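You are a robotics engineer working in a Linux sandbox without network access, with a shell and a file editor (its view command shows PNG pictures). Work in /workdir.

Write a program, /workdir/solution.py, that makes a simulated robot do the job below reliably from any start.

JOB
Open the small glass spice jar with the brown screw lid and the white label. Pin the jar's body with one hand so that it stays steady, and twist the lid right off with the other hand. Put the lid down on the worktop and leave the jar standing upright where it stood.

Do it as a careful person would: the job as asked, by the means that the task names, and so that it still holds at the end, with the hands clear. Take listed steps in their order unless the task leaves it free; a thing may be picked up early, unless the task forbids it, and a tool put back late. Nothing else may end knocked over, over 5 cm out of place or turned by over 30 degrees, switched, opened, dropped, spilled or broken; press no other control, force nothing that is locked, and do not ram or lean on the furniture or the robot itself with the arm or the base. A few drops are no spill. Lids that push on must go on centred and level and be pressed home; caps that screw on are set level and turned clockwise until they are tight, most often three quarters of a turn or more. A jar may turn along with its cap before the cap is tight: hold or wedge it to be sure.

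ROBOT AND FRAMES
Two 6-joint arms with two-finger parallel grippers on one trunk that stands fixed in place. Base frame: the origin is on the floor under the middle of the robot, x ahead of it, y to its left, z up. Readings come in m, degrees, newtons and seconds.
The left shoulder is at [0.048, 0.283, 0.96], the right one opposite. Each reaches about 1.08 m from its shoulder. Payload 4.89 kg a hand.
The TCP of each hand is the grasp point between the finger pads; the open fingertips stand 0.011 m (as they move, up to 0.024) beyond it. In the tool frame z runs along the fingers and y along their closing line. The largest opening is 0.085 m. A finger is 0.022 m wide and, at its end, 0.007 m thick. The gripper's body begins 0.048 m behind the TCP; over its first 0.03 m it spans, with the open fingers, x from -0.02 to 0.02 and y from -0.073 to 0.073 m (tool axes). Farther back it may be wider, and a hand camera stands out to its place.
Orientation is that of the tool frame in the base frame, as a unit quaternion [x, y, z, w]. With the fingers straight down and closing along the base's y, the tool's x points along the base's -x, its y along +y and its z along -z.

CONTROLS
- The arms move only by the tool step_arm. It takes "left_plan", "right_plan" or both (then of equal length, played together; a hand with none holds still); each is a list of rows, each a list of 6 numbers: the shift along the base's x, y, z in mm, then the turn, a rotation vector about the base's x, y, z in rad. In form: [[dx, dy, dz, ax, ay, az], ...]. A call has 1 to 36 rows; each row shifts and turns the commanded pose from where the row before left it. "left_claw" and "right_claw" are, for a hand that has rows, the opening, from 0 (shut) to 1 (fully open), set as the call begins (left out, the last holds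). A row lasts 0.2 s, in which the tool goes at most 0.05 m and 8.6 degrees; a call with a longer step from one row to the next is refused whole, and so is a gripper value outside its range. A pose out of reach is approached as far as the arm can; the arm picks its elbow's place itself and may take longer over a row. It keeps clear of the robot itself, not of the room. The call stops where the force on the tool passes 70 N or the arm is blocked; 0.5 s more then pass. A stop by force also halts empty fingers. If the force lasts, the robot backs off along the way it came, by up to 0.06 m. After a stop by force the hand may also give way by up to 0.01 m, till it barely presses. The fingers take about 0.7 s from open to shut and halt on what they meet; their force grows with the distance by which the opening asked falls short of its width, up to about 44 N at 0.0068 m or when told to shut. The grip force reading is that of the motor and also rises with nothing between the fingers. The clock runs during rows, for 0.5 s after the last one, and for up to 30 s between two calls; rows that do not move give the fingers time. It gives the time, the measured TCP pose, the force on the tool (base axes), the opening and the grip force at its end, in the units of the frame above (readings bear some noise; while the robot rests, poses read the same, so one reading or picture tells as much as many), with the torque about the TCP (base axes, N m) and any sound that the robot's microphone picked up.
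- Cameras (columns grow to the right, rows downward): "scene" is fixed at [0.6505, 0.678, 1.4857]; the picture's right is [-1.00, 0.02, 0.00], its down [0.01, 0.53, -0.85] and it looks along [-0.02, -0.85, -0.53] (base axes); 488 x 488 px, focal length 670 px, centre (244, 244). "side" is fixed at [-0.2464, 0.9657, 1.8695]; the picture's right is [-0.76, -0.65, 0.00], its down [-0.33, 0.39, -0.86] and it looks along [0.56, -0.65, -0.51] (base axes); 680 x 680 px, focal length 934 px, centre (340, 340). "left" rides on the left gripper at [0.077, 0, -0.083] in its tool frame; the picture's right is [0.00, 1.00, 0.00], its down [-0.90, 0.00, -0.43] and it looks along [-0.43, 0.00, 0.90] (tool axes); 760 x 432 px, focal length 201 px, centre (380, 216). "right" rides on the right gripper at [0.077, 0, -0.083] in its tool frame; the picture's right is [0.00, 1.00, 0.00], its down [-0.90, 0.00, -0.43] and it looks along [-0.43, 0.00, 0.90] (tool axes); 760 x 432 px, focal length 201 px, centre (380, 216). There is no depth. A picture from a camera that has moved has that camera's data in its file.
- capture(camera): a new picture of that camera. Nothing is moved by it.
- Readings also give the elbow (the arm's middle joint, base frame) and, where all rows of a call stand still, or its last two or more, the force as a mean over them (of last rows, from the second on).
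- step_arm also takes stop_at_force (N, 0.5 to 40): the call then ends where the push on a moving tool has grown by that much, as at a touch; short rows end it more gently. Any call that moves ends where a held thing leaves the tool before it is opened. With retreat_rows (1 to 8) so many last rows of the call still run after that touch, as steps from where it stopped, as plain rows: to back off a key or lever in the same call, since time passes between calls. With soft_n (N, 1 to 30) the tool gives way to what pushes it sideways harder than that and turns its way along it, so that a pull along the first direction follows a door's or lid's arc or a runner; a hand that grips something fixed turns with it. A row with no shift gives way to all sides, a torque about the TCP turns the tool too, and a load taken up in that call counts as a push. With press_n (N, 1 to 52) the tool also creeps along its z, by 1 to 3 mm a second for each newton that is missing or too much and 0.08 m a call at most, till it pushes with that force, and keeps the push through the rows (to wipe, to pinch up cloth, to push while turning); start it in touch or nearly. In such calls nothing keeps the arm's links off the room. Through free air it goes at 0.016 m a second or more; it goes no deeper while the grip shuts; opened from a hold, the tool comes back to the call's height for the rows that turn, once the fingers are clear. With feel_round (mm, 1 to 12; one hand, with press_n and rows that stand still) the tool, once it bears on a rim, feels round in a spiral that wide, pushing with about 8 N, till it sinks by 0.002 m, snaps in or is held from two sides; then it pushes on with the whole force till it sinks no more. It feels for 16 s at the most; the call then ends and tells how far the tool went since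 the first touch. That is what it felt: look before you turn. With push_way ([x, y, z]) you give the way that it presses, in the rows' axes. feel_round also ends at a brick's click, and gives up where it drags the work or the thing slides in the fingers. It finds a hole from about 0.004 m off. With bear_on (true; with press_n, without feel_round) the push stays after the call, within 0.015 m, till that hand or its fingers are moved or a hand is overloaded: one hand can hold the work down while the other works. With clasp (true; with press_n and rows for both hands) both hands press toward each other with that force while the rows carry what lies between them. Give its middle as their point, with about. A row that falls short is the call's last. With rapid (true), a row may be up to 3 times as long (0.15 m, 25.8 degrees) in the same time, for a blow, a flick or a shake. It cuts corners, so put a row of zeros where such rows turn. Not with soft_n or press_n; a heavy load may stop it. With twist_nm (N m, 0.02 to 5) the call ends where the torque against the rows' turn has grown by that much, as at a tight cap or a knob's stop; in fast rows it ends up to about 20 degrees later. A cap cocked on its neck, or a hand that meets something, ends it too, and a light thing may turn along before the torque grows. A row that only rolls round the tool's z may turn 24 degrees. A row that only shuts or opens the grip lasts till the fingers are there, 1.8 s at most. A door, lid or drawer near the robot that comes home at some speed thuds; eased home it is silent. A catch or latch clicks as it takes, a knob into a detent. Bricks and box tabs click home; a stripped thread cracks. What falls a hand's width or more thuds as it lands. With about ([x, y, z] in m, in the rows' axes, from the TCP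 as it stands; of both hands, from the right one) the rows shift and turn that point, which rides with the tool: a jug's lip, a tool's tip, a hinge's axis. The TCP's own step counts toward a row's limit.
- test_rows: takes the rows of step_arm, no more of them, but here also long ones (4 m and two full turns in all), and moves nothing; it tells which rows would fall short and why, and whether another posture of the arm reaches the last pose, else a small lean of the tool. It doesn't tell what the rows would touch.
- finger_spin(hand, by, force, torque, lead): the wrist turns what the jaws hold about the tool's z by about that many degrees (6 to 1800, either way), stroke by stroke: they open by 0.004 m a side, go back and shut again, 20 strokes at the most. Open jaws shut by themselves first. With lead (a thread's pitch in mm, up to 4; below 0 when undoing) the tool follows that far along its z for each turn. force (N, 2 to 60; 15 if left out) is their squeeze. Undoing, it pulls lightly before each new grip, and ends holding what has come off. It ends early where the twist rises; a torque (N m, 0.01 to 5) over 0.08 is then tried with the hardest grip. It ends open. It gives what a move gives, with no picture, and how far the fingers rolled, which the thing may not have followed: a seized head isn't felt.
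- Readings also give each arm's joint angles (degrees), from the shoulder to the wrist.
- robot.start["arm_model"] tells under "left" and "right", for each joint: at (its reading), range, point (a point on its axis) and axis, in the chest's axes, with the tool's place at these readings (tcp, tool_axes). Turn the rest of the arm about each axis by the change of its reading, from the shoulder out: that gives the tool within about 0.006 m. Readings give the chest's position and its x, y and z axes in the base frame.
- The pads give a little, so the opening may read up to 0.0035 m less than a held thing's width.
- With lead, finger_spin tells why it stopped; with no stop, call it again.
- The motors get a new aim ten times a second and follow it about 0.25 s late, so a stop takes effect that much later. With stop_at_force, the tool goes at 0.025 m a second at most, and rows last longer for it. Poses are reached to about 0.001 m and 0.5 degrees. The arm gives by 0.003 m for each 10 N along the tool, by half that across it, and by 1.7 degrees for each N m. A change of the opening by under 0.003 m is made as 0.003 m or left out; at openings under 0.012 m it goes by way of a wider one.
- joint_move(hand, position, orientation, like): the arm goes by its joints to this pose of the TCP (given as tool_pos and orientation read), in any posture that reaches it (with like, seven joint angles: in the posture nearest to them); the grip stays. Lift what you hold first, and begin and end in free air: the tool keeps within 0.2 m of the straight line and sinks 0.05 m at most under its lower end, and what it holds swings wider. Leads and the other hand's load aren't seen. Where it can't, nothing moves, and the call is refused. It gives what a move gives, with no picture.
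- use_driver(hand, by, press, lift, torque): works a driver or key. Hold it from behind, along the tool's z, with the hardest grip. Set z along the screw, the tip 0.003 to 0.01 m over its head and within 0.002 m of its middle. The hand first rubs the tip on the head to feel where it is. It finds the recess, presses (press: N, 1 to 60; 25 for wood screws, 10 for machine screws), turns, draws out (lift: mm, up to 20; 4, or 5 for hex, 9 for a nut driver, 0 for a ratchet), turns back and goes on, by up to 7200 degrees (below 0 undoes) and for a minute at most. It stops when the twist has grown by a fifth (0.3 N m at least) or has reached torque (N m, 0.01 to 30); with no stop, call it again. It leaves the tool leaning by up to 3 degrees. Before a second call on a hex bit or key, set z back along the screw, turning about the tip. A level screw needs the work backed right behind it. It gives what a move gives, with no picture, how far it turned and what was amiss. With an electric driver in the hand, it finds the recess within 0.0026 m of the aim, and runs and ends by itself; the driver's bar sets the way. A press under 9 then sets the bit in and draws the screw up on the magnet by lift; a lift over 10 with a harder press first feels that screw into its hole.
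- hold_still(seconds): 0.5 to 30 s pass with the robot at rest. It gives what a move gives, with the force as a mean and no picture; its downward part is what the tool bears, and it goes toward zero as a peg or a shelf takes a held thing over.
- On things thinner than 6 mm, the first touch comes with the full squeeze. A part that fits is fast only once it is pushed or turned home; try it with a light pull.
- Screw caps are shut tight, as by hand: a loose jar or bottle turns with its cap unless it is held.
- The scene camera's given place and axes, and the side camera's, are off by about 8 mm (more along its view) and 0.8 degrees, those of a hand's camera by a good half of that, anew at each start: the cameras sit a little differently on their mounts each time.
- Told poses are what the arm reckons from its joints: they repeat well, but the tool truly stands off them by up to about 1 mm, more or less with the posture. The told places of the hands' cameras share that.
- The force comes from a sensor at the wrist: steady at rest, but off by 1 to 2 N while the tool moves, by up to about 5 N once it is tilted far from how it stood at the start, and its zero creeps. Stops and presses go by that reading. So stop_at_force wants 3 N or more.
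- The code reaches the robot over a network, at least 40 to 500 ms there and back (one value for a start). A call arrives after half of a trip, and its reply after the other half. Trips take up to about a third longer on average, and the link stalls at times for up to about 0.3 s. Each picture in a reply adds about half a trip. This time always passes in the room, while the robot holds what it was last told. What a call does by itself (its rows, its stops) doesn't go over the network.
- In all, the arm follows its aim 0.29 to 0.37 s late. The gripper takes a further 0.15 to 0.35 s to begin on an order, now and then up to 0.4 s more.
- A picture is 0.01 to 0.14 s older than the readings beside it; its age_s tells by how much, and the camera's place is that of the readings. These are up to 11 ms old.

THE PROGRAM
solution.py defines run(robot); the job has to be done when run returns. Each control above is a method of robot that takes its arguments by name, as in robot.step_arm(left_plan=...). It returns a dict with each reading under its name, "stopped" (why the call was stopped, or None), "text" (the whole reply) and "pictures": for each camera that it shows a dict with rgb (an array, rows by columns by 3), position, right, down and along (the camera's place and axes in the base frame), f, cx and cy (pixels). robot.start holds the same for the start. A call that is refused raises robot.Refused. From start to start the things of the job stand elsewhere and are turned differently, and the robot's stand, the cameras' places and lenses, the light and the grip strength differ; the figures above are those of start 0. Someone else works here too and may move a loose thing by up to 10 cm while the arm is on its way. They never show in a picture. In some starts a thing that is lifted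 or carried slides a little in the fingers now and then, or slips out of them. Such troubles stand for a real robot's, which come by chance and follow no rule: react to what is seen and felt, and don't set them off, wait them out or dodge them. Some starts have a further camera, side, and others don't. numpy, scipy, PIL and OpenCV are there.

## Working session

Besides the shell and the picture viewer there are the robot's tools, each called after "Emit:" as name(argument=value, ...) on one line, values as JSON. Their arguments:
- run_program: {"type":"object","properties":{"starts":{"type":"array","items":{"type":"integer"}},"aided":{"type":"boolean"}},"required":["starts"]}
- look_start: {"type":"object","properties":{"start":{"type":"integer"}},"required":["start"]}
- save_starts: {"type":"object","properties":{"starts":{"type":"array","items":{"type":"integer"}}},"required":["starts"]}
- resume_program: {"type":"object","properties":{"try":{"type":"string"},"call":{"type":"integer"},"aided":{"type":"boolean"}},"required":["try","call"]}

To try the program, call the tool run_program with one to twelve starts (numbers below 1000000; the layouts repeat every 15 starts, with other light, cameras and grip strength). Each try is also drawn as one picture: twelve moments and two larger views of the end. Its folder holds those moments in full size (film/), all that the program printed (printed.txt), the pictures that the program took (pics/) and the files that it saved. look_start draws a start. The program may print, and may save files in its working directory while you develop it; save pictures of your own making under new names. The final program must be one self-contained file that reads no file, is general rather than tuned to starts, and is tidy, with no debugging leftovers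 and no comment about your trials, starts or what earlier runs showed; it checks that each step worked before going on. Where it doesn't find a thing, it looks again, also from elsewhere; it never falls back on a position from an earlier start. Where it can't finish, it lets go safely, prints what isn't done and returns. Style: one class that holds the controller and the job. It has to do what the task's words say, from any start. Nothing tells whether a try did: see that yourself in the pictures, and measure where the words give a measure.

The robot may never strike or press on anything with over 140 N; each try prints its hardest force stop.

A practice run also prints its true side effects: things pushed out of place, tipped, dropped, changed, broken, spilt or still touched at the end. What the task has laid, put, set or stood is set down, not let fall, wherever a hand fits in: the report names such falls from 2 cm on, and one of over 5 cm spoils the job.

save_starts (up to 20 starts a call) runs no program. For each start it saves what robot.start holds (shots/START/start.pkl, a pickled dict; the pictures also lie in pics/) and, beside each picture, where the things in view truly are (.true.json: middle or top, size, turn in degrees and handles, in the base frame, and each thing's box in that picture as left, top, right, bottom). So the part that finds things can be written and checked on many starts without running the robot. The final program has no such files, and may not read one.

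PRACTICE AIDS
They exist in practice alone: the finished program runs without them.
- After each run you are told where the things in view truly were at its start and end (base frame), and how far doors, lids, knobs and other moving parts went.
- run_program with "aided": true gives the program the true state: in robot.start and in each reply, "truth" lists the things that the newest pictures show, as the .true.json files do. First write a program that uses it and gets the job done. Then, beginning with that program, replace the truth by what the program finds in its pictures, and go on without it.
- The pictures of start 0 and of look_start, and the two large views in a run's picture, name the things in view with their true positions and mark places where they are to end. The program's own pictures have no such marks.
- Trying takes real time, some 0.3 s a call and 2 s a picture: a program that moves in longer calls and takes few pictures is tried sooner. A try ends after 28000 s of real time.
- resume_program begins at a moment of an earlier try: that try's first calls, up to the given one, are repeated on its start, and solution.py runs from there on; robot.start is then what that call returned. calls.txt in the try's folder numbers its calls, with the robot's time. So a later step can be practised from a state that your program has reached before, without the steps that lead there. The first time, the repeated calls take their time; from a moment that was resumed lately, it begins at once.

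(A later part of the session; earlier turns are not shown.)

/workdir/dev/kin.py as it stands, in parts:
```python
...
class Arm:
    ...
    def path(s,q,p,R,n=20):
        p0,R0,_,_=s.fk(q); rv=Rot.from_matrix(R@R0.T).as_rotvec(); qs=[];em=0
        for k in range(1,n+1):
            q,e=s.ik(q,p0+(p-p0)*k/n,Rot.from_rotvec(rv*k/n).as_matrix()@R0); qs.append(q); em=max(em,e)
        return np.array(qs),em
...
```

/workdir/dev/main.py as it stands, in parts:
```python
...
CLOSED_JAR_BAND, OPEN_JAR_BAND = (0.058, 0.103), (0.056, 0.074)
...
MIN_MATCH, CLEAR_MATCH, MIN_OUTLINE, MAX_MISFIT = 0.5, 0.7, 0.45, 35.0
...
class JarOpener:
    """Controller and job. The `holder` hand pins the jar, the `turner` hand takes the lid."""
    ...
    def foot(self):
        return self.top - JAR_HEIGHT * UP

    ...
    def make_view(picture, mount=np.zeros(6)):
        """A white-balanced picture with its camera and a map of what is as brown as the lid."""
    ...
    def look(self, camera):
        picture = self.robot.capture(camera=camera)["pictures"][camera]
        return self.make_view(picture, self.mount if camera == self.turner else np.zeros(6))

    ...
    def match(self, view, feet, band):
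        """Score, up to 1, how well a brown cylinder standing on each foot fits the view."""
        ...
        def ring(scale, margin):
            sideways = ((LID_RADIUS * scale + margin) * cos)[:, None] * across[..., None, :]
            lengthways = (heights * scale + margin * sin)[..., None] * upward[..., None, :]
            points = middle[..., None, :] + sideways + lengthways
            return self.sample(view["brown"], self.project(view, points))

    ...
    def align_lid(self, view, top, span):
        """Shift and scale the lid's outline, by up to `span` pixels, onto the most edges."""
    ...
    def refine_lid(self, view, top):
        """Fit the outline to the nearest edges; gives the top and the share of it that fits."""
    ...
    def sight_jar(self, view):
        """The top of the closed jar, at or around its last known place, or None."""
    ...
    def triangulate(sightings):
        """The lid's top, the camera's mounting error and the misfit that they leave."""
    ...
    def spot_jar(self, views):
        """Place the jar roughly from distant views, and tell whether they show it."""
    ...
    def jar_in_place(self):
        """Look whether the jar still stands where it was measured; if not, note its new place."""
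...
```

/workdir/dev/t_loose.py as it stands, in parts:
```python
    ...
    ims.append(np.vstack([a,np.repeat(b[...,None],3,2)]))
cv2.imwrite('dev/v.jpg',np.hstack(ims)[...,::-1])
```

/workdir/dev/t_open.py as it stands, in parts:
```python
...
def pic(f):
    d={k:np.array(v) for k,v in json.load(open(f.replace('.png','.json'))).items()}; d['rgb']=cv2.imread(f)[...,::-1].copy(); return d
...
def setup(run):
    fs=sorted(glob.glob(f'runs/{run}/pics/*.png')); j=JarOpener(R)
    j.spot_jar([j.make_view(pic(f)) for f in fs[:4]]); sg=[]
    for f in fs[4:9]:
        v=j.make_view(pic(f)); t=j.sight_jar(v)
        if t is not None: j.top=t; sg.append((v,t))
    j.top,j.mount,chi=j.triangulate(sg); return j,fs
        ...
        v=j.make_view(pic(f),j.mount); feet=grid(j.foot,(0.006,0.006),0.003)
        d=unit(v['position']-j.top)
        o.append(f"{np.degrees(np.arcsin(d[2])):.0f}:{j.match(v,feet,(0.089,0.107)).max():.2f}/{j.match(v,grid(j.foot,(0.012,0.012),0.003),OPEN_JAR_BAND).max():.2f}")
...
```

```bash
cd /workdir; cut -d' ' -f1,2,4 runs/015_start7020/calls.txt | sed -n '4,56p' | tr '\n' ';'; echo
cat > dev/t_r.py <<'EOF'
import sys; sys.path.insert(0,'dev')
from t_open import *
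run=sys.argv[1]
fs=sorted(glob.glob(f'runs/{run}/pics/*.png')); j=JarOpener(R)
j.spot_jar([j.make_view(pic(f)) for f in fs[:4]]); print(j.top); sg=[]; ims=[]
for f in fs[4:9]:
    v=j.make_view(pic(f)); t=j.sight_jar(v); print(f[-14:],t)
    if t is not None: j.top=t; sg.append((v,t))
if len(sg)>=4:
    j.top,j.mount,chi=j.triangulate(sg); print(j.top,chi)
    for f in fs[9:16]:
        v=j.make_view(pic(f),j.mount); t=j.sight_jar(v)
        if t is not None:
            ray=t-v['position']; t=t+ray*(j.top[2]-t[2])/ray[2]-j.top
        print(f[-14:],t)
for f in fs[4:16]:
    im=cv2.imread(f); ims.append(cv2.putText(cv2.resize(im[120:360,260:500],(240,240)) if im.shape[1]==760 else cv2.resize(im,(240,240)),f[-14:],(3,14),0,0.5,(0,0,255),1))
cv2.imwrite('dev/v.jpg',np.vstack([np.hstack(ims[:6]),np.hstack(ims[6:12])]))
EOF
python3 dev/t_r.py 015_start7020
```

```text
4 11.3 step_arm;5 11.4 capture;6 13.8 step_arm;7 13.9 capture;8 17.3 step_arm;9 17.4 capture;10 20.9 step_arm;11 21.0 capture;12 23.5 step_arm;13 23.6 capture;14 27.0 step_arm;15 27.2 capture;16 33.0 step_arm;17 33.2 capture;18 37.0 step_arm;19 37.2 capture;20 40.6 step_arm;21 40.7 capture;22 43.9 step_arm;23 44.0 capture;24 45.6 step_arm;25 46.5 step_arm;26 48.0 step_arm;27 49.7 step_arm;28 52.8 step_arm;29 57.3 step_arm;30 57.4 capture;31 59.9 step_arm;32 60.0 capture;33 63.4 step_arm;34 63.6 capture;35 67.0 step_arm;36 67.2 capture;37 69.6 step_arm;38 69.7 capture;39 73.1 step_arm;40 73.2 capture;41 79.2 step_arm;42 79.3 capture;43 83.1 step_arm;44 83.2 capture;45 86.7 step_arm;46 86.8 capture;47 90.1 step_arm;48 90.2 capture;49 93.1 step_arm;50 94.4 step_arm;51 94.5 capture;52 95.2 capture;53 97.3 step_arm;54 99.6 step_arm;55 101.5 step_arm;56 103.0 step_arm;
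[0.804 0.084 1.003]
s/006_left.png [0.808 0.097 1.004]
s/009_left.png [0.802 0.098 1.002]
s/011_left.png [0.807 0.094 1.003]
s/014_left.png [0.806 0.091 1.006]
s/016_left.png [0.803 0.092 1.003]
[0.799 0.096 1.013] 7.336970368479486
s/019_left.png [-0. -0.  0.]
s/022_left.png [ 0. -0.  0.]
s/024_left.png [ 0. -0.  0.]
s/027_left.png [0. 0. 0.]
s/029_left.png None
s/038_left.png [ 0.001 -0.     0.   ]
s/041_left.png [-0. -0.  0.]
```

View /workdir/dev/v.jpg

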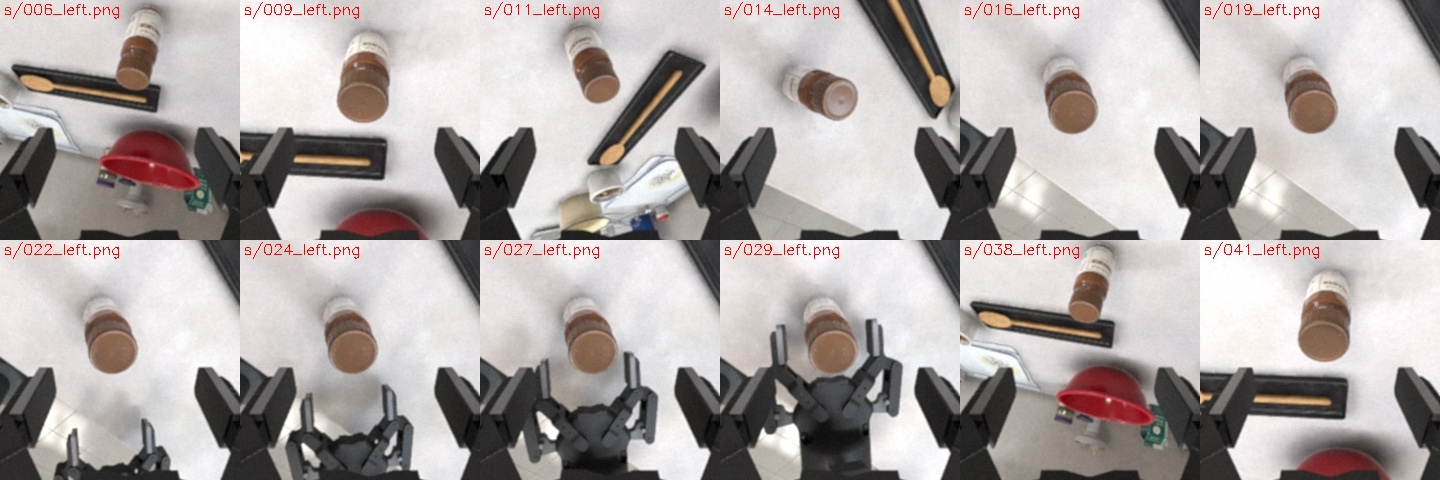

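```bash
cd /workdir; cat > dev/t_q.py <<'EOF'
import sys; sys.path.insert(0,'dev')
from t_open import *
out=[]
for run in sorted(glob.glob('runs/00[78]_*')+glob.glob('runs/015_*')):
    j,fs=setup(run[5:]); o=[]
    for f in fs[13:15] if '7020' not in run else [fs[13],fs[24]]:
        v=j.make_view(pic(f),j.mount)
        top=j.align_lid(v,j.align_lid(v,j.top,12.0),3.0); q=j.refine_lid(v,j.refine_lid(v,top)[0])[1]
        a=np.radians(np.arange(0,360,30)); ring=lambda r:j.foot+r*np.c_[np.cos(a),np.sin(a),0*a]
        o+=[q,j.match(v,j.foot[None],CLOSED_JAR_BAND)[0],j.match(v,ring(0.008),CLOSED_JAR_BAND).max(),j.match(v,ring(0.012),CLOSED_JAR_BAND).max()]
    out.append(o)
    if '7020' in run: print(np.array(o))
print(np.percentile(out,[0,10,50,100],axis=0))
EOF
python3 dev/t_q.py
```

```text
[0.395 0.999 0.788 0.722 0.442 0.996 0.862 0.727]
[[0.395 0.964 0.755 0.687 0.442 0.927 0.773 0.642]
 [0.674 0.99  0.776 0.706 0.57  0.986 0.8   0.687]
 [0.744 1.    0.802 0.721 0.674 0.999 0.869 0.722]
 [0.93  1.    0.866 0.724 0.953 1.    0.942 0.737]]
```

```bash
cd /workdir && diff dev/main.py solution.py && cat -n solution.py | sed -n 1,360p
```

```text
     1	"""Open the spice jar: one hand pins it, the other twists the lid off and puts it down.
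     2	
     3	Lengths are in metres and angles in degrees, in the base frame, unless stated otherwise.
     4	"""
     5	
     6	from itertools import combinations
     7	
     8	import cv2
     9	import numpy as np
    10	from scipy import ndimage
    11	from scipy.optimize import least_squares
    12	from scipy.spatial.transform import Rotation
    13	
    14	UP = np.array([0.0, 0.0, 1.0])
    15	STILL = [0.0] * 6
    16	STEPS = ("pinning the jar", "twisting the lid off", "putting the lid down", "checking the jar")
    17	
    18	# The jar and its lid; a band is the range of heights over which a thing looks brown.
    19	JAR_RADIUS, JAR_HEIGHT = 0.0215, 0.103
    20	LID_RADIUS, LID_HEIGHT, LID_BEVEL = 0.0195, 0.018, 0.0012
    21	CLOSED_JAR_BAND, OPEN_JAR_BAND = (0.058, 0.103), (0.056, 0.074)
    22	LID_ON_JAR_BAND, LOOSE_LID_BAND = (0.089, 0.107), (0.0, 0.018)
    23	
    24	# The robot. Sideways values hold for the left hand twisting and are mirrored for the right.
    25	SIDES = {"left": 1, "right": -1}
    26	SHOULDER, REACH = (0.06, 0.42, 0.0), 0.85  # circle that a hand pointing straight down covers
    27	RESTING_PLACE, HOLDER_WAITING_PLACE = (0.42, 0.30, 1.2), (0.48, -0.20, 1.2)
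    28	CAMERA_UP_POSTURE = [0, 0, 0, 100, 0, -50, -20]
    29	FINGERTIP = 0.023  # from the tool point to the fingertips while they hold the lid
    30	
    31	# Looking. A viewpoint is the hand's heading, its lean and its distance from the target.
    32	SEARCH_MIDDLE, SEARCH_EXTENT = np.array([0.75, 0.0, 0.90]), (0.27, 0.45)
    33	SURVEY_PLACES = ((0.55, 0.15, 1.25), (0.62, 0.35, 1.25))
    34	LOW_VIEWPOINT, WATCHPOINT = (180, 35, 0.13), (50, 10, 0.05)
    35	VIEWPOINTS = (LOW_VIEWPOINT, (180, 10, 0.05), (115, 25, 0.10), (50, 35, 0.08))
    36	MIN_MATCH, CLEAR_MATCH, MIN_OUTLINE, MAX_MISFIT = 0.5, 0.7, 0.45, 35.0
    37	
    38	# Handling.
    39	HOLDER_HEADING, HOLDER_PITCH, HOLDER_HEIGHT = 50, 18, 0.047
    40	HOLDER_STANDOFF, HOLDER_RISE = 0.14, 0.11
    41	LID_GRIP = FINGERTIP - LID_HEIGHT + 0.0005  # tool point above the top of the lid
    42	CARRY_HEIGHT = JAR_HEIGHT + 0.037  # tool point above the worktop, with the lid over the neck
    43	LOOSE_CLAW, RELEASE_CLAW = 0.62, 0.7
    44	STROKE, MAX_STROKES = 60, 16
    45	TOUCH, BUMP = 4.0, 8.0  # newtons
    46	COMPLIANCE = 0.2  # millimetres that the two arms give sideways for each newton
    47	
    48	
    49	def unit(vectors):
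    50	    return vectors / np.linalg.norm(vectors, axis=-1, keepdims=True)
    51	
    52	
    53	def flat(vectors):
    54	    return vectors * np.array([1.0, 1.0, 0.0])
    55	
    56	
    57	def ramp(value, zero, one):
    58	    return np.clip((value - zero) / (one - zero), 0.0, 1.0)
    59	
    60	
    61	def mirrored(place, side):
    62	    return np.array(place) * [1, side, 1]
    63	
    64	
    65	def grid(middle, extent, pitch):
    66	    """A level grid of points that reaches `extent` from its middle along x and y."""
    67	    xs, ys = (np.arange(-half, half + pitch / 2, pitch) for half in extent)
    68	    return middle + np.stack(np.meshgrid(xs, ys, [0.0], indexing="ij"), axis=-1)[:, :, 0]
    69	
    70	
    71	def tool_axes(heading, pitch):
    72	    """Tool pitched down from a level heading, camera on top; at 90 the camera leads."""
    73	    heading, pitch = np.radians([heading, pitch])
    74	    ahead = np.array([np.cos(heading), np.sin(heading), 0.0])
    75	    x = ahead * np.sin(pitch) + UP * np.cos(pitch)
    76	    z = ahead * np.cos(pitch) - UP * np.sin(pitch)
    77	    return np.column_stack([x, np.cross(z, x), z])
    78	
    79	
    80	class JarOpener:
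    81	    """Controller and job. The `holder` hand pins the jar, the `turner` hand takes the lid."""
    82	
    83	    def __init__(self, robot):
    84	        self.robot = robot
    85	        self.state = robot.start
    86	        self.turner = self.holder = None
    87	        self.side = 0
    88	        self.mount = np.zeros(6)  # shift and turn of the turner's camera on its mount
    89	        self.top = None  # middle of the lid's top on the closed jar
    90	        self.lid_grip = None  # where the turner takes the lid on the jar
    91	        self.spot = None  # where on the worktop the lid is to go
    92	        self.drawn_in = np.zeros(3)  # how far the jar was slid to get it within reach
    93	        self.carrying = False
    94	        self.steps_done = 0
    95	
    96	    @property
    97	    def foot(self):
    98	        return self.top - JAR_HEIGHT * UP
    99	
   100	    @property
   101	    def holder_axes(self):
   102	        return tool_axes(HOLDER_HEADING * self.side, HOLDER_PITCH)
   103	
   104	    @property
   105	    def has_lid(self):
   106	        return self.grips(self.turner, LID_RADIUS)
   107	
   108	    @staticmethod
   109	    def require(condition, complaint):
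   110	        if not condition:
   111	            raise RuntimeError(complaint)
   112	
   113	    # ----- Moving -----
   114	
   115	    def position(self, hand):
   116	        return np.array(self.state[f"{hand}_tool_pos"])
   117	
   118	    def force(self, hand):
   119	        return np.array(self.state[f"{hand}_ft_force"])
   120	
   121	    def grips(self, hand, radius):
   122	        return abs(self.state[f"{hand}_gripper_width"] - 2 * radius) < 0.006
   123	
   124	    def from_shoulder(self, points):
   125	        return flat(points - mirrored(SHOULDER, self.side))
   126	
   127	    def step(self, hand, rows, claw=None, **options):
   128	        """Play rows on one hand and tell whether they ran to their end."""
   129	        options[f"{hand}_plan"] = np.array(rows, dtype=float).tolist()
   130	        if claw is not None:
   131	            options[f"{hand}_claw"] = claw
   132	        self.state = self.robot.step_arm(**options)
   133	        return self.state["stopped"] is None
   134	
   135	    def open_hand(self, hand, claw):
   136	        self.step(hand, [STILL], claw=claw)
   137	        width = self.state[f"{hand}_gripper_width"]
   138	        self.require(width > 2 * JAR_RADIUS + 0.004, f"the {hand} hand does not open")
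   139	
   140	    def move(self, hand, position, axes=None, pace=0.04, **options):
   141	        """Go straight to a pose, `pace` a row, and tell whether the tool got there."""
   142	        shift, turn = position - self.position(hand), np.zeros(3)
   143	        if axes is not None:
   144	            now = Rotation.from_quat(self.state[f"{hand}_orientation"])
   145	            turn = (Rotation.from_matrix(axes) * now.inv()).as_rotvec()
   146	        count = max(np.linalg.norm(shift) / pace, np.degrees(np.linalg.norm(turn)) / 8)
   147	        count = int(np.clip(np.ceil(count), 2, 34))
   148	        rows = [np.r_[1000 * shift, turn] / count] * count + [STILL] * 2
   149	        unstopped = self.step(hand, rows, **options)
   150	        return unstopped and np.linalg.norm(self.position(hand) - position) < 0.004
   151	
   152	    def rise(self, hand, height):
   153	        """Go straight up to a height, unless the tool is above it already."""
   154	        position = self.position(hand)
   155	        if position[2] < height:
   156	            self.move(hand, flat(position) + height * UP)
   157	
   158	    def swing(self, hand, position, axes, posture):
   159	        """Go by the joints to a pose, in the posture nearest to the one given."""
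   160	        self.state = self.robot.joint_move(
   161	            hand=hand,
   162	            position=position.tolist(),
   163	            orientation=Rotation.from_matrix(axes).as_quat().tolist(),
   164	            like=list(posture),
   165	        )
   166	        self.require(self.state["stopped"] is None, f"the {hand} arm was stopped on its way")
   167	
   168	    def rest(self):
   169	        """Bring both hands back, pointing down, and drop their roles."""
   170	        down = tool_axes(180, 90)
   171	        if self.holder:
   172	            place = mirrored(RESTING_PLACE, -self.side)
   173	            self.swing(self.holder, place, down, self.robot.start[f"{self.holder}_joint angles"])
   174	        self.turner = self.holder = None
   175	        self.side = 0
   176	        for hand, side in SIDES.items():
   177	            arrived = self.move(hand, mirrored(RESTING_PLACE, side), down, claw=1.0)
   178	            self.require(arrived, f"the {hand} hand did not get to its resting place")
   179	
   180	    def take_roles(self):
   181	        """Let the hand on the jar's side be the turner, and make the other ready to pin."""
   182	        side = 1 if self.top[1] >= 0 else -1
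   183	        if side != self.side:
   184	            self.rest()
   185	            self.side = side
   186	            self.turner, self.holder = ("left", "right")[::side]
   187	            place = mirrored(HOLDER_WAITING_PLACE, side)
   188	            self.swing(self.holder, place, self.holder_axes, CAMERA_UP_POSTURE)
   189	
   190	    def hover(self, target, heading, lean, distance):
   191	        """Point the turner at a target from above, leaning towards its shoulder."""
   192	        hinge = np.cross(unit(self.from_shoulder(target)), UP)
   193	        leaning = Rotation.from_rotvec(np.radians(lean) * hinge).as_matrix()
   194	        axes = leaning @ tool_axes(heading * self.side, 90)
   195	        self.move(self.turner, target - distance * axes[:, 2], axes, claw=1.0)
   196	        self.require(self.state["stopped"] is None, "the turner was stopped on its way to look")
   197	
   198	    # ----- Seeing -----
   199	
   200	    @staticmethod
   201	    def make_view(picture, mount=np.zeros(6)):
   202	        """A white-balanced picture with its camera and a map of what is as brown as the lid."""
   203	        image = cv2.GaussianBlur(picture["rgb"].astype(np.float32), (0, 0), 0.7) + 4.0
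   204	        pixels = image[::4, ::4].reshape(-1, 3)
   205	        pixels = pixels[pixels.max(axis=1) < 253]  # blown-out pixels have lost their colour
   206	        level = pixels.mean(axis=1)
   207	        light = level >= np.median(level)
   208	        image /= np.median(pixels[light] / level[light, None], axis=0)
   209	        red, green, blue = cv2.split(image)
   210	        warmth = (red - blue) / (red + green + blue)
   211	        hue = (red - green) / np.maximum(red - blue, 1.0)
   212	        axes = np.column_stack([picture["right"], picture["down"], picture["along"]])
   213	        return {
   214	            "image": image / np.percentile(level, 85),
   215	            "brown": ramp(warmth, 0.03, 0.09) * ramp(hue, 0.48, 0.54) * ramp(hue, 0.90, 0.78),
   216	            "position": picture["position"] + axes @ mount[:3],
   217	            "axes": axes @ Rotation.from_rotvec(mount[3:]).as_matrix(),
   218	            "f": picture["f"],
   219	            "centre": np.array([picture["cx"], picture["cy"]]) - 0.5,
   220	        }
   221	
   222	    def look(self, camera):
   223	        picture = self.robot.capture(camera=camera)["pictures"][camera]
   224	        return self.make_view(picture, self.mount if camera == self.turner else np.zeros(6))
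   225	
   226	    @staticmethod
   227	    def project(view, points):
   228	        local = (points - view["position"]) @ view["axes"]
   229	        return view["centre"] + view["f"] * local[..., :2] / np.maximum(local[..., 2:], 1e-6)
   230	
   231	    @classmethod
   232	    def sample(cls, layer, pixels):
   233	        if layer.ndim == 3:
   234	            return np.stack([cls.sample(channel, pixels) for channel in cv2.split(layer)], axis=-1)
   235	        return ndimage.map_coordinates(layer, [pixels[..., 1], pixels[..., 0]], order=1)
   236	
   237	    def match(self, view, feet, band):
   238	        """Score, up to 1, how well a brown cylinder standing on each foot fits the view."""
   239	        middle = feet + UP * np.mean(band)
   240	        ray = unit(middle - view["position"])
   241	        across = unit(np.cross(ray, UP) + 1e-9)
   242	        upward = np.cross(across, ray)
   243	        angles = np.radians(np.arange(0, 360, 30))
   244	        cos, sin = np.cos(angles), np.sin(angles)
   245	        walls = (band[1] - band[0]) / 2 * upward[..., 2:] * np.clip(2 * sin, -1, 1)
   246	        heights = walls - LID_RADIUS * ray[..., 2:] * sin
   247	
   248	        def ring(scale, margin):
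   249	            sideways = ((LID_RADIUS * scale + margin) * cos)[:, None] * across[..., None, :]
   250	            lengthways = (heights * scale + margin * sin)[..., None] * upward[..., None, :]
   251	            points = middle[..., None, :] + sideways + lengthways
   252	            return self.sample(view["brown"], self.project(view, points))
   253	
   254	        inside = (ring(0.4, 0.0) + 2 * ring(1.0, -0.004)).mean(axis=-1) / 3
   255	        outside = ring(1.0, 0.006)
   256	        if band[0] > 0:  # the jar's body goes on below the band
   257	            outside = outside[..., sin > -0.1]
   258	        return inside - outside.mean(axis=-1)
   259	
   260	    @staticmethod
   261	    def best_of(points, scores, least):
   262	        """The point with the highest score, or None where no score reaches `least`."""
   263	        return points.reshape(-1, 3)[np.argmax(scores)] if scores.max() >= least else None
   264	
   265	    def lid_edges(self, view, top, offsets):
   266	        """The lid's expected outline, and the edges found at pixel offsets across it."""
   267	        radius = LID_RADIUS - LID_BEVEL
   268	        toward = view["position"] - top
   269	        tangent = np.arccos(radius / max(np.hypot(*toward[:2]), radius))
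   270	        rim = np.linspace(tangent, 2 * np.pi - tangent, 31)
   271	        wall = np.linspace(0.003, 0.6 * LID_HEIGHT, 6)
   272	        angles = np.arctan2(toward[1], toward[0]) + np.pad(rim, len(wall), mode="edge")
   273	        drops = LID_BEVEL + np.r_[wall[::-1], np.zeros_like(rim), wall]
   274	        radial = np.column_stack([np.cos(angles), np.sin(angles), np.zeros_like(angles)])
   275	        points = top + radius * radial - drops[:, None] * UP
   276	        outward = unit(np.cross(np.cross(UP, radial), points - view["position"]))
   277	        outward *= np.sign(np.sum(outward * (radial + UP), axis=1, keepdims=True))
   278	        points += LID_BEVEL * outward
   279	        pixels = self.project(view, points)
   280	        normals = unit(np.gradient(pixels, axis=0)[:, ::-1] * [1, -1] + 1e-9)
   281	        away = self.project(view, points + 0.001 * outward) - pixels
   282	        normals *= np.sign(np.sum(normals * away, axis=1, keepdims=True))
   283	
   284	        def profile(layer, shift):
   285	            places = pixels[:, None] + (offsets + shift)[:, None] * normals[:, None]
   286	            return self.sample(view[layer], places)
   287	
   288	        contrast = np.linalg.norm(profile("image", 1.0) - profile("image", -1.0), axis=-1)
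   289	        colours = (0.25 + 0.75 * profile("brown", -2.5)) * (1.0 - 0.8 * profile("brown", 3.5))
   290	        return points, pixels, normals, contrast, colours * contrast / (contrast + 0.1)
   291	
   292	    def align_lid(self, view, top, span):
   293	        """Shift and scale the lid's outline, by up to `span` pixels, onto the most edges."""
   294	        offsets = np.arange(-2 * span, 2 * span, 0.25)
   295	        _, pixels, normals, _, likeness = self.lid_edges(view, top, offsets)
   296	        centre = self.project(view, top)
   297	        shifts, growths = np.linspace(-span, span, 25), np.linspace(-0.12, 0.12, 9)
   298	        options = np.stack(np.meshgrid(shifts, shifts, growths), axis=-1).reshape(-1, 3)
   299	        moved = options @ np.column_stack([normals, np.sum((pixels - centre) * normals, axis=1)]).T
   300	        columns = np.clip(np.rint((moved - offsets[0]) / 0.25).astype(int), 0, len(offsets) - 1)
   301	        votes = np.sqrt(likeness)[np.arange(len(pixels)), columns].sum(axis=1)
   302	        best = options[np.argmax(votes)]
   303	        depth = (top - view["position"]) @ view["axes"][:, 2] / (1 + best[2])
   304	        ray = np.r_[(centre + best[:2] - view["centre"]) / view["f"], 1.0]
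   305	        return view["position"] + depth * view["axes"] @ ray
   306	
   307	    def refine_lid(self, view, top):
   308	        """Fit the outline to the nearest edges; gives the top and the share of it that fits."""
   309	        offsets = np.arange(-1.75, 1.8, 0.125)
   310	        points, pixels, normals, contrast, likeness = self.lid_edges(view, top, offsets)
   311	        strongest = np.argmax(contrast, axis=1)
   312	        weights = ramp(likeness[np.arange(len(pixels)), strongest], 0.03, 0.15)
   313	        edges = pixels + offsets[strongest, None] * normals
   314	
   315	        def gaps(shift):
   316	            return np.sum((self.project(view, points + shift) - edges) * normals, axis=1)
   317	
   318	        fit = least_squares(
   319	            lambda shift: np.r_[weights * gaps(shift), shift / 0.05],
   320	            np.zeros(3), loss="cauchy", f_scale=0.4, x_scale=0.001,
   321	        )
   322	        return top + fit.x, np.mean(weights * (np.abs(gaps(fit.x)) < 0.7))
   323	
   324	    def fit_lid(self, view, guesses):
   325	        """The middle of the lid's top near one of the guesses, or None without a clear outline."""
   326	        fits = []
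   327	        for top in guesses:
   328	            top = self.align_lid(view, self.align_lid(view, top, 12.0), 3.0)
   329	            fits.append(self.refine_lid(view, self.refine_lid(view, top)[0]))
   330	        top, quality = max(fits, key=lambda fit: fit[1])
   331	        return top if quality >= MIN_OUTLINE else None
   332	
   333	    def sight_jar(self, view):
   334	        """The top of the closed jar, at or around its last known place, or None."""
   335	        feet = grid(self.foot, (0.15, 0.15), 0.003)
   336	        foot = self.best_of(feet, self.match(view, feet, CLOSED_JAR_BAND), MIN_MATCH)
   337	        if foot is None:
   338	            return None
   339	        near = [self.top] if np.linalg.norm(foot - self.foot) < 0.025 else []
   340	        return self.fit_lid(view, [foot + JAR_HEIGHT * UP] + near)
   341	
   342	    @staticmethod
   343	    def triangulate(sightings):
   344	        """The lid's top, the camera's mounting error and the misfit that they leave."""
   345	        def errors(unknowns):
   346	            top, shift, turn = unknowns.reshape(3, 3)
   347	            terms = [shift / [0.004, 0.004, 0.007], turn / np.radians(0.4)]
   348	            turning = Rotation.from_rotvec(turn).as_matrix()
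   349	            for view, sighted in sightings:
   350	                seen = (sighted - view["position"]) @ view["axes"]
   351	                model = ((top - view["position"]) @ view["axes"] - shift) @ turning
   352	                terms.append((model[:2] * seen[2] / model[2] - seen[:2]) / 0.0004)
   353	                terms.append([(model[2] / seen[2] - 1) / 0.02])
   354	            return np.concatenate(terms)
   355	
   356	        fit = least_squares(errors, np.r_[sightings[-1][1], np.zeros(6)], x_scale=0.001)
   357	        return fit.x[:3], fit.x[3:], 2 * fit.cost
   358	
   359	    def free_spot(self, view):
   360	        """Bare worktop beside the jar, on the turner's side and clear of things and edges."""
```

```bash
cd /workdir && cat -n solution.py | sed -n 360,720p
```

```text
   360	        """Bare worktop beside the jar, on the turner's side and clear of things and edges."""
   361	        pitch = 0.002
   362	        points = grid(self.foot, (0.25, 0.25), pitch)
   363	        shade = np.log(self.sample(view["image"], self.project(view, points)).mean(axis=-1) + 0.02)
   364	        regions, _ = ndimage.label(ndimage.gaussian_gradient_magnitude(shade, 1.5) < 0.02)
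   365	        offsets = (points - self.foot) * [1, self.side, 1]
   366	        beside = regions[np.linalg.norm(offsets - [0.0, 0.04, 0.0], axis=-1) < 0.03]
   367	        worktop = regions == 1 + np.argmax(np.bincount(beside, minlength=2)[1:])
   368	        clearance = pitch * ndimage.distance_transform_edt(np.pad(worktop, 1))[1:-1, 1:-1]
   369	        allowed = (offsets[..., 1] > np.abs(offsets[..., 0])) & (clearance > 0.03)
   370	        allowed &= np.linalg.norm(offsets, axis=-1) > 0.115
   371	        allowed &= np.linalg.norm(self.from_shoulder(points), axis=-1) < REACH
   372	        detour = np.linalg.norm(offsets - [0.0, 0.12, 0.0], axis=-1)
   373	        merit = np.minimum(clearance, 0.07) - 0.4 * detour
   374	        return self.best_of(points, np.where(allowed, merit, -np.inf), -1.0)
   375	
   376	    def sight_loose_lid(self, view, middle, extent):
   377	        """The foot of the lid where it lies within `extent` of a point, or None."""
   378	        feet = grid(middle, (extent, extent), 0.004)
   379	        rays = unit(feet + LID_HEIGHT / 2 * UP - view["position"])
   380	        jar = self.foot + np.linspace(0.0, JAR_HEIGHT, 8)[:, None] * UP - view["position"]
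   381	        passing = np.linalg.norm(np.cross(rays[..., None, :], jar), axis=-1).min(axis=-1)
   382	        within_reach = np.linalg.norm(self.from_shoulder(feet), axis=-1) < REACH + 0.02
   383	        scores = self.match(view, feet, LOOSE_LID_BAND) * (passing > 1.5 * JAR_RADIUS)
   384	        return self.best_of(feet, scores * within_reach, MIN_MATCH)
   385	
   386	    def jar_shows(self, view, band):
   387	        """Whether the jar, standing in its place, is brown over a band of its height."""
   388	        return self.match(view, grid(self.foot, (0.009, 0.009), 0.003), band).max() >= CLEAR_MATCH
   389	
   390	    # ----- Finding and pinning the jar -----
   391	
   392	    def spot_jar(self, views):
   393	        """Place the jar roughly from distant views, and tell whether they show it."""
   394	        feet = grid(SEARCH_MIDDLE, SEARCH_EXTENT, 0.006)
   395	        scores = [ramp(self.match(view, feet, CLOSED_JAR_BAND), 0.4, 0.8) for view in views]
   396	        agreed = sum(ndimage.maximum_filter(score, 11) for score in scores)
   397	        foot = self.best_of(feet, ndimage.gaussian_filter(agreed, 3) + 0.1 * sum(scores), 0.4)
   398	        if foot is not None:
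   399	            self.top = foot + JAR_HEIGHT * UP
   400	        return foot is not None
   401	
   402	    def search_jar(self):
   403	        """Survey the worktop with both hands' cameras and the fixed ones."""
   404	        self.rest()
   405	        views = [self.look(name) for name in self.robot.start["pictures"] if name not in SIDES]
   406	        for hand, side in SIDES.items():
   407	            for place in SURVEY_PLACES:
   408	                self.move(hand, mirrored(place, side))
   409	                views.append(self.look(hand))
   410	            self.move(hand, mirrored(RESTING_PLACE, side))
   411	        self.require(self.spot_jar(views), "the jar is nowhere to be seen")
   412	
   413	    def measure_jar(self, variation):
   414	        """Measure the lid from all round, which also calibrates the turner's camera."""
   415	        self.mount = np.zeros(6)
   416	        sightings = []
   417	        viewpoints = [(heading - variation, lean, away) for heading, lean, away in VIEWPOINTS]
   418	        for viewpoint in viewpoints + [WATCHPOINT]:
   419	            self.hover(self.top, *viewpoint)
   420	            view = self.look(self.turner)
   421	            top = self.sight_jar(view)
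   422	            if top is not None:
   423	                self.top = top
   424	                sightings.append((view, top))
   425	            elif not sightings:
   426	                return False
   427	        for count in range(len(sightings), 3, -1):
   428	            fits = [self.triangulate(chosen) for chosen in combinations(sightings, count)]
   429	            top, mount, misfit = min(fits, key=lambda fit: fit[2])
   430	            if misfit < MAX_MISFIT:
   431	                self.top, self.mount = top, mount
   432	                return True
   433	        return False
   434	
   435	    def jar_in_place(self):
   436	        """Look whether the jar still stands where it was measured; if not, note its new place."""
   437	        view = self.look(self.turner)
   438	        top = self.sight_jar(view)
   439	        if top is None:
   440	            return False
   441	        ray = top - view["position"]
   442	        top = top + ray * (self.top[2] - top[2]) / ray[2]
   443	        if np.linalg.norm(top - self.top) < 0.005:
   444	            return True
   445	        self.top = top
   446	        return False
   447	
   448	    def pin_jar(self):
   449	        """Come at the jar's body from the side, watching the jar, then grip it and bear down."""
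   450	        forward = unit(flat(self.holder_axes[:, 2]))
   451	        grip = self.foot + HOLDER_HEIGHT * UP - 0.006 * forward
   452	        standoff = grip - HOLDER_STANDOFF * forward
   453	        if not (self.move(self.holder, standoff + HOLDER_RISE * UP) and self.jar_in_place()):
   454	            return False
   455	        for gap in (HOLDER_STANDOFF, 0.085, 0.04, 0.0):
   456	            arrived = self.move(self.holder, grip - gap * forward, stop_at_force=BUMP)
   457	            if not (arrived and self.jar_in_place()):
   458	                return False
   459	        self.step(self.holder, [STILL], claw=0.0)
   460	        self.step(self.holder, [[0, 0, -0.8, 0, 0, 0], STILL, STILL])
   461	        return self.grips(self.holder, JAR_RADIUS) and self.jar_in_place()
   462	
   463	    def withdraw_holder(self):
   464	        """Open the holder, back it out level and take it up to its waiting place."""
   465	        self.step(self.holder, [[0, 0, 0.8, 0, 0, 0], STILL])
   466	        self.open_hand(self.holder, 1.0)
   467	        position = self.position(self.holder)
   468	        if position[2] < self.top[2]:
   469	            clear = position - 0.08 * unit(flat(self.holder_axes[:, 2]))
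   470	            self.require(self.move(self.holder, clear), "the holder cannot back out")
   471	            self.rise(self.holder, self.foot[2] + HOLDER_HEIGHT + HOLDER_RISE)
   472	        self.move(self.holder, mirrored(HOLDER_WAITING_PLACE, self.side))
   473	        self.require(self.state["stopped"] is None, "the holder was stopped on its way back")
   474	
   475	    def slide_jar(self, shift):
   476	        """Slide the pinned jar over the worktop."""
   477	        start = self.position(self.holder)
   478	        arrived = self.move(self.holder, start + shift, pace=0.004, stop_at_force=BUMP)
   479	        done = flat(self.position(self.holder) - start)
   480	        self.top, self.drawn_in = self.top + done, self.drawn_in + done
   481	        self.require(arrived and self.grips(self.holder, JAR_RADIUS), "the jar would not slide")
   482	
   483	    def secure_jar(self):
   484	        """Find the jar and pin it, within the turner's reach."""
   485	        views = [self.make_view(picture) for picture in self.robot.start["pictures"].values()]
   486	        found = self.spot_jar(views)
   487	        for variation in (0, 0, 15, -15, 25):
   488	            if not found:
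   489	                self.search_jar()
   490	            self.take_roles()
   491	            found = self.measure_jar(variation)
   492	            if found and self.pin_jar():
   493	                break
   494	            self.withdraw_holder()
   495	        else:
   496	            raise RuntimeError("the holder could not get hold of the jar")
   497	        outward = self.from_shoulder(self.top)
   498	        if np.linalg.norm(outward) > REACH:
   499	            self.slide_jar((REACH - 0.005) * unit(outward) - outward)
   500	            self.hover(self.top, *WATCHPOINT)
   501	            self.require(self.jar_in_place(), "the jar did not follow the holder")
   502	
   503	    # ----- The lid -----
   504	
   505	    def choose_spot(self):
   506	        """Look for a place for the lid, from higher up if the first look shows none."""
   507	        self.spot = self.free_spot(self.look(self.turner))
   508	        if self.spot is None:
   509	            self.hover(self.top, 80, 25, 0.12)
   510	            self.spot = self.free_spot(self.look(self.turner))
   511	        self.require(self.spot is not None, "there is no free place for the lid")
   512	
   513	    def grip_lid(self):
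   514	        """Shut the turner on the lid and give way to what pushes it off the lid's axis."""
   515	        before = self.force(self.turner)
   516	        self.step(self.turner, [STILL], claw=0.0)
   517	        self.require(self.has_lid, "the fingers missed the lid")
   518	        push = flat(self.force(self.turner) - before)
   519	        if np.linalg.norm(push) > 2.0:
   520	            self.step(self.turner, [np.r_[np.clip(COMPLIANCE * push, -2, 2), 0, 0, 0], STILL])
   521	
   522	    def lid_comes_away(self):
   523	        """Pull lightly on the gripped lid; if it follows, lift it clear of the neck."""
   524	        self.lid_grip = self.position(self.turner)
   525	        self.step(self.turner, [[0, 0, 2, 0, 0, 0]] + [STILL] * 3)
   526	        if self.position(self.turner)[2] - self.lid_grip[2] < 0.0013:
   527	            self.step(self.turner, [[0, 0, -2, 0, 0, 0]])
   528	            return False
   529	        above = flat(self.lid_grip) + (self.foot[2] + CARRY_HEIGHT) * UP
   530	        if self.move(self.turner, above, pace=0.005, stop_at_force=BUMP) or not self.has_lid:
   531	            return True
   532	        self.move(self.turner, self.lid_grip, pace=0.002, stop_at_force=BUMP)
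   533	        return False
   534	
   535	    def unscrew(self):
   536	        """Twist the lid anticlockwise, stroke by stroke, until it comes off the pinned jar."""
   537	        axes = tool_axes(HOLDER_HEADING * self.side - STROKE / 2, 90)
   538	        arrived = self.move(self.turner, self.lid_grip + 0.027 * UP, axes)
   539	        self.require(arrived, "the lid is out of reach")
   540	        arrived = self.move(
   541	            self.turner, self.lid_grip, pace=0.005, claw=LOOSE_CLAW, stop_at_force=BUMP
   542	        )
   543	        self.require(arrived, "the fingers did not get round the lid")
   544	        turn = [[0, 0, 0.16, 0, 0, np.radians(STROKE / 4)]] * 4  # rises with the thread
   545	        back = [[0, 0, 0, 0, 0, -np.radians(STROKE / 3)]] * 3
   546	        self.grip_lid()
   547	        for stroke in range(MAX_STROKES):
   548	            if self.lid_comes_away():
   549	                return
   550	            if stroke:
   551	                self.open_hand(self.turner, LOOSE_CLAW)
   552	                self.require(self.step(self.turner, back + [STILL]), "the wrist was blocked")
   553	                self.grip_lid()
   554	            self.require(self.step(self.turner, turn + [STILL] * 2), "the twist was blocked")
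   555	            self.require(self.grips(self.holder, JAR_RADIUS), "the holder lost the jar")
   556	        raise RuntimeError("the lid does not come off")
   557	
   558	    def beside_jar(self, point):
   559	        """Tool axes for reaching down to a point near the jar, the camera away from the jar."""
   560	        away = point - self.foot
   561	        return tool_axes(np.degrees(np.arctan2(away[1], away[0])), 90)
   562	
   563	    def put_down_lid(self):
   564	        """Carry the lid to its spot and lower it until it touches; False if it is lost."""
   565	        self.carrying = True
   566	        axes = self.beside_jar(self.spot)
   567	        resting = self.spot + (LID_HEIGHT + LID_GRIP) * UP
   568	        for place in (self.spot + CARRY_HEIGHT * UP, resting + 0.03 * UP):
   569	            if self.has_lid:
   570	                arrived = self.move(self.turner, place, axes)
   571	                self.require(arrived or not self.has_lid, "the way to the lid's place is blocked")
   572	        for _ in range(2):  # a touch that comes well above the worktop is felt for once more
   573	            if self.has_lid and self.position(self.turner)[2] > resting[2] + 0.012:
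   574	                self.move(self.turner, resting - 0.01 * UP, pace=0.002, stop_at_force=TOUCH)
   575	                self.require(self.state["stopped"], "there is no worktop under the lid")
   576	        set_down = self.has_lid
   577	        self.open_hand(self.turner, RELEASE_CLAW)
   578	        self.carrying = False
   579	        self.rise(self.turner, self.top[2] + 0.06)
   580	        return set_down
   581	
   582	    def remove_lid(self):
   583	        """Take the lid from the jar to its spot; False if it slips from the fingers on the way."""
   584	        self.lid_grip = self.top + LID_GRIP * UP
   585	        for _ in range(3):
   586	            self.unscrew()
   587	            self.steps_done = 2
   588	            if self.put_down_lid():
   589	                return True
   590	            self.hover(self.top, *LOW_VIEWPOINT)
   591	            if not self.jar_shows(self.look(self.turner), LID_ON_JAR_BAND):
   592	                return False
   593	            self.steps_done = 1
   594	            self.hover(self.top, *WATCHPOINT)
   595	        raise RuntimeError("the lid keeps slipping back onto the jar")
   596	
   597	    def look_for_lid(self, middle, extent, distance):
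   598	        """The foot of the loose lid around a point, or None; glare can hide it from one side."""
   599	        for heading in (180, 90):
   600	            self.hover(middle, heading, 20, distance)
   601	            foot = self.sight_loose_lid(self.look(self.turner), middle, extent)
   602	            if foot is not None:
   603	                return foot
   604	        return None
   605	
   606	    def find_lid(self):
   607	        """The foot of the loose lid, looked for at its spot first and then all around."""
   608	        foot = self.look_for_lid(self.spot, 0.03, 0.15)
   609	        if foot is None:
   610	            foot = self.look_for_lid(self.spot, 0.35, 0.2)
   611	        self.require(foot is not None, "the lid is nowhere to be seen")
   612	        return foot
   613	
   614	    def pick_up_lid(self, foot):
   615	        """Take up a lid that lies loose, and tell whether the fingers have it."""
   616	        foot = self.look_for_lid(foot, 0.04, 0.15)
   617	        if foot is None:
   618	            return False
   619	        if not self.move(self.turner, foot + CARRY_HEIGHT * UP, self.beside_jar(foot)):
   620	            return False
   621	        grip = foot + (FINGERTIP + 0.005) * UP
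   622	        self.move(self.turner, grip, pace=0.005, claw=RELEASE_CLAW, stop_at_force=TOUCH)
   623	        self.step(self.turner, [STILL], claw=0.0)
   624	        self.rise(self.turner, self.foot[2] + CARRY_HEIGHT)
   625	        return self.has_lid
   626	
   627	    def settle_lid(self, set_down):
   628	        """See that the lid lies on its spot, fetching it there if it slipped from the fingers."""
   629	        for _ in range(4):
   630	            foot = self.find_lid()
   631	            if set_down and np.linalg.norm(foot - self.spot) < 0.03:
   632	                return
   633	            set_down = self.pick_up_lid(foot) and self.put_down_lid()
   634	        raise RuntimeError("the lid could not be brought to its place")
   635	
   636	    # ----- The job -----
   637	
   638	    def release_jar(self):
   639	        """Leave the jar where it stood and take the holder away."""
   640	        if self.drawn_in.any():
   641	            self.slide_jar(-self.drawn_in)
   642	            self.drawn_in = np.zeros(3)
   643	        self.withdraw_holder()
   644	
   645	    def check_jar(self):
   646	        """See that the jar stands upright in its place, with nothing on its neck."""
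   647	        for viewpoint in (LOW_VIEWPOINT, (90, 30, 0.12)):
   648	            self.hover(self.top, *viewpoint)
   649	            view = self.look(self.turner)
   650	            if self.jar_shows(view, OPEN_JAR_BAND) and not self.jar_shows(view, LID_ON_JAR_BAND):
   651	                return
   652	        raise RuntimeError("the open jar is not seen standing in its place")
   653	
   654	    def let_go(self):
   655	        """Give up safely: rest a carried lid on the jar, open both hands and move them away."""
   656	        if self.carrying and self.has_lid:
   657	            self.rise(self.turner, self.foot[2] + CARRY_HEIGHT)
   658	            axes = tool_axes(HOLDER_HEADING * self.side, 90)
   659	            self.move(self.turner, self.foot + CARRY_HEIGHT * UP, axes)
   660	            self.move(self.turner, self.top, pace=0.002, stop_at_force=TOUCH)
   661	        self.step(self.turner, [STILL], claw=RELEASE_CLAW)
   662	        self.rise(self.turner, self.top[2] + 0.08)
   663	        self.withdraw_holder()
   664	
   665	    def do_job(self):
   666	        self.secure_jar()
   667	        self.steps_done = 1
   668	        self.choose_spot()
   669	        set_down = self.remove_lid()
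   670	        self.release_jar()
   671	        self.settle_lid(set_down)
   672	        self.steps_done = 3
   673	        self.check_jar()
   674	
   675	    def run(self):
   676	        troubles = (RuntimeError, ValueError, self.robot.Refused)
   677	        try:
   678	            self.do_job()
   679	            print("Done: the lid lies on the worktop and the open jar stands in its place.")
   680	        except troubles as trouble:
   681	            print(f"Stopped, as {trouble}. Not done: {', '.join(STEPS[self.steps_done:])}.")
   682	            try:
   683	                if self.turner:
   684	                    self.let_go()
   685	            except troubles as further_trouble:
   686	                print(f"The hands could not be cleared, as {further_trouble}.")
   687	
   688	
   689	def run(robot):
   690	    JarOpener(robot).run()
```

```bash
cd /workdir && cp dev/main.py dev/v2.py && python3 - <<'EOF'
p='dev/main.py'
s=open(p).read()
s=s.replace("""MIN_MATCH, CLEAR_MATCH, MIN_OUTLINE, MAX_MISFIT = 0.5, 0.7, 0.45, 35.0
""","""MIN_MATCH, CLEAR_MATCH, EXACT_MATCH = 0.5, 0.7, 0.9
MIN_OUTLINE, MAX_MISFIT = 0.45, 35.0
""")
s=s.replace("""        top = self.sight_jar(view)
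        if top is None:
            return False
        ray = top""","""        top = self.sight_jar(view)
        if top is None:  # without a clear outline, the colour has to fit the very place
            return self.match(view, self.foot, CLOSED_JAR_BAND) >= EXACT_MATCH
        ray = top""")
open(p,'w').write(s)
EOF
diff dev/v2.py dev/main.py; cat dev/t_q.py; ls; ls -d */ | head -50
```

```text
36c36,37
< MIN_MATCH, CLEAR_MATCH, MIN_OUTLINE, MAX_MISFIT = 0.5, 0.7, 0.45, 35.0
---
> MIN_MATCH, CLEAR_MATCH, EXACT_MATCH = 0.5, 0.7, 0.9
> MIN_OUTLINE, MAX_MISFIT = 0.45, 35.0
439,440c440,441
<         if top is None:
<             return False
---
>         if top is None:  # without a clear outline, the colour has to fit the very place
>             return self.match(view, self.foot, CLOSED_JAR_BAND) >= EXACT_MATCH
import sys; sys.path.insert(0,'dev')
from t_open import *
out=[]
for run in sorted(glob.glob('runs/00[78]_*')+glob.glob('runs/015_*')):
    j,fs=setup(run[5:]); o=[]
    for f in fs[13:15] if '7020' not in run else [fs[13],fs[24]]:
        v=j.make_view(pic(f),j.mount)
        top=j.align_lid(v,j.align_lid(v,j.top,12.0),3.0); q=j.refine_lid(v,j.refine_lid(v,top)[0])[1]
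        a=np.radians(np.arange(0,360,30)); ring=lambda r:j.foot+r*np.c_[np.cos(a),np.sin(a),0*a]
        o+=[q,j.match(v,j.foot[None],CLOSED_JAR_BAND)[0],j.match(v,ring(0.008),CLOSED_JAR_BAND).max(),j.match(v,ring(0.012),CLOSED_JAR_BAND).max()]
    out.append(o)
    if '7020' in run: print(np.array(o))
print(np.percentile(out,[0,10,50,100],axis=0))
dev
pics
runs
shots
solution.py
start0
dev/
pics/
runs/
shots/
start0/
```

```bash
cd /workdir && cat dev/t_open.py | head -40; cat > dev/t_s.py <<'EOF'
import sys; sys.path.insert(0,'dev')
from t_open import *
run=glob.glob('runs/015_*7020*')[0]
j,fs=setup(run[5:])
for i in range(8,16):
    f=fs[i]
    top0=j.top.copy()
    j.look=lambda cam,f=f: j.make_view(pic(f),j.mount)
    v=j.look(None)
    print(f.split('/')[-1], j.sight_jar(v) is not None, repr(j.match(v,j.foot,CLOSED_JAR_BAND)), j.jar_in_place())
    j.top=top0
EOF
python3 dev/t_s.py
```

```text
import sys,glob,json,cv2,numpy as np
sys.path.insert(0,'dev')
from main import *
np.set_printoptions(precision=3,suppress=True,linewidth=200)
def pic(f):
    d={k:np.array(v) for k,v in json.load(open(f.replace('.png','.json'))).items()}; d['rgb']=cv2.imread(f)[...,::-1].copy(); return d
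class R: start=None
def setup(run):
    fs=sorted(glob.glob(f'runs/{run}/pics/*.png')); j=JarOpener(R)
    j.spot_jar([j.make_view(pic(f)) for f in fs[:4]]); sg=[]
    for f in fs[4:9]:
        v=j.make_view(pic(f)); t=j.sight_jar(v)
        if t is not None: j.top=t; sg.append((v,t))
    j.top,j.mount,chi=j.triangulate(sg); return j,fs
if __name__=='__main__':
  for run in ('009_start1','009_start4','009_start2','009_start12'):
    j,fs=setup(run); v=j.make_view(pic(fs[16]),j.mount); t=j.sight_jar(v)
    print(run,None if t is None else t-j.top)
  for run in sorted(glob.glob('runs/00[78]_*')):
    j,fs=setup(run[5:]); o=[]
    for f in fs[4:9]+fs[-2:]:
        v=j.make_view(pic(f),j.mount); feet=grid(j.foot,(0.006,0.006),0.003)
        d=unit(v['position']-j.top)
        o.append(f"{np.degrees(np.arcsin(d[2])):.0f}:{j.match(v,feet,(0.089,0.107)).max():.2f}/{j.match(v,grid(j.foot,(0.012,0.012),0.003),OPEN_JAR_BAND).max():.2f}")
    print(run[-3:],*o)
016_left.png True np.float32(0.9990316) True
019_left.png True np.float32(0.9957793) True
022_left.png True np.float32(0.99891156) True
024_left.png True np.float32(0.9989817) True
027_left.png True np.float32(0.99881583) True
029_left.png False np.float32(0.9991014) True
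038_left.png True np.float32(0.8834774) True
041_left.png True np.float32(1.0) True
```

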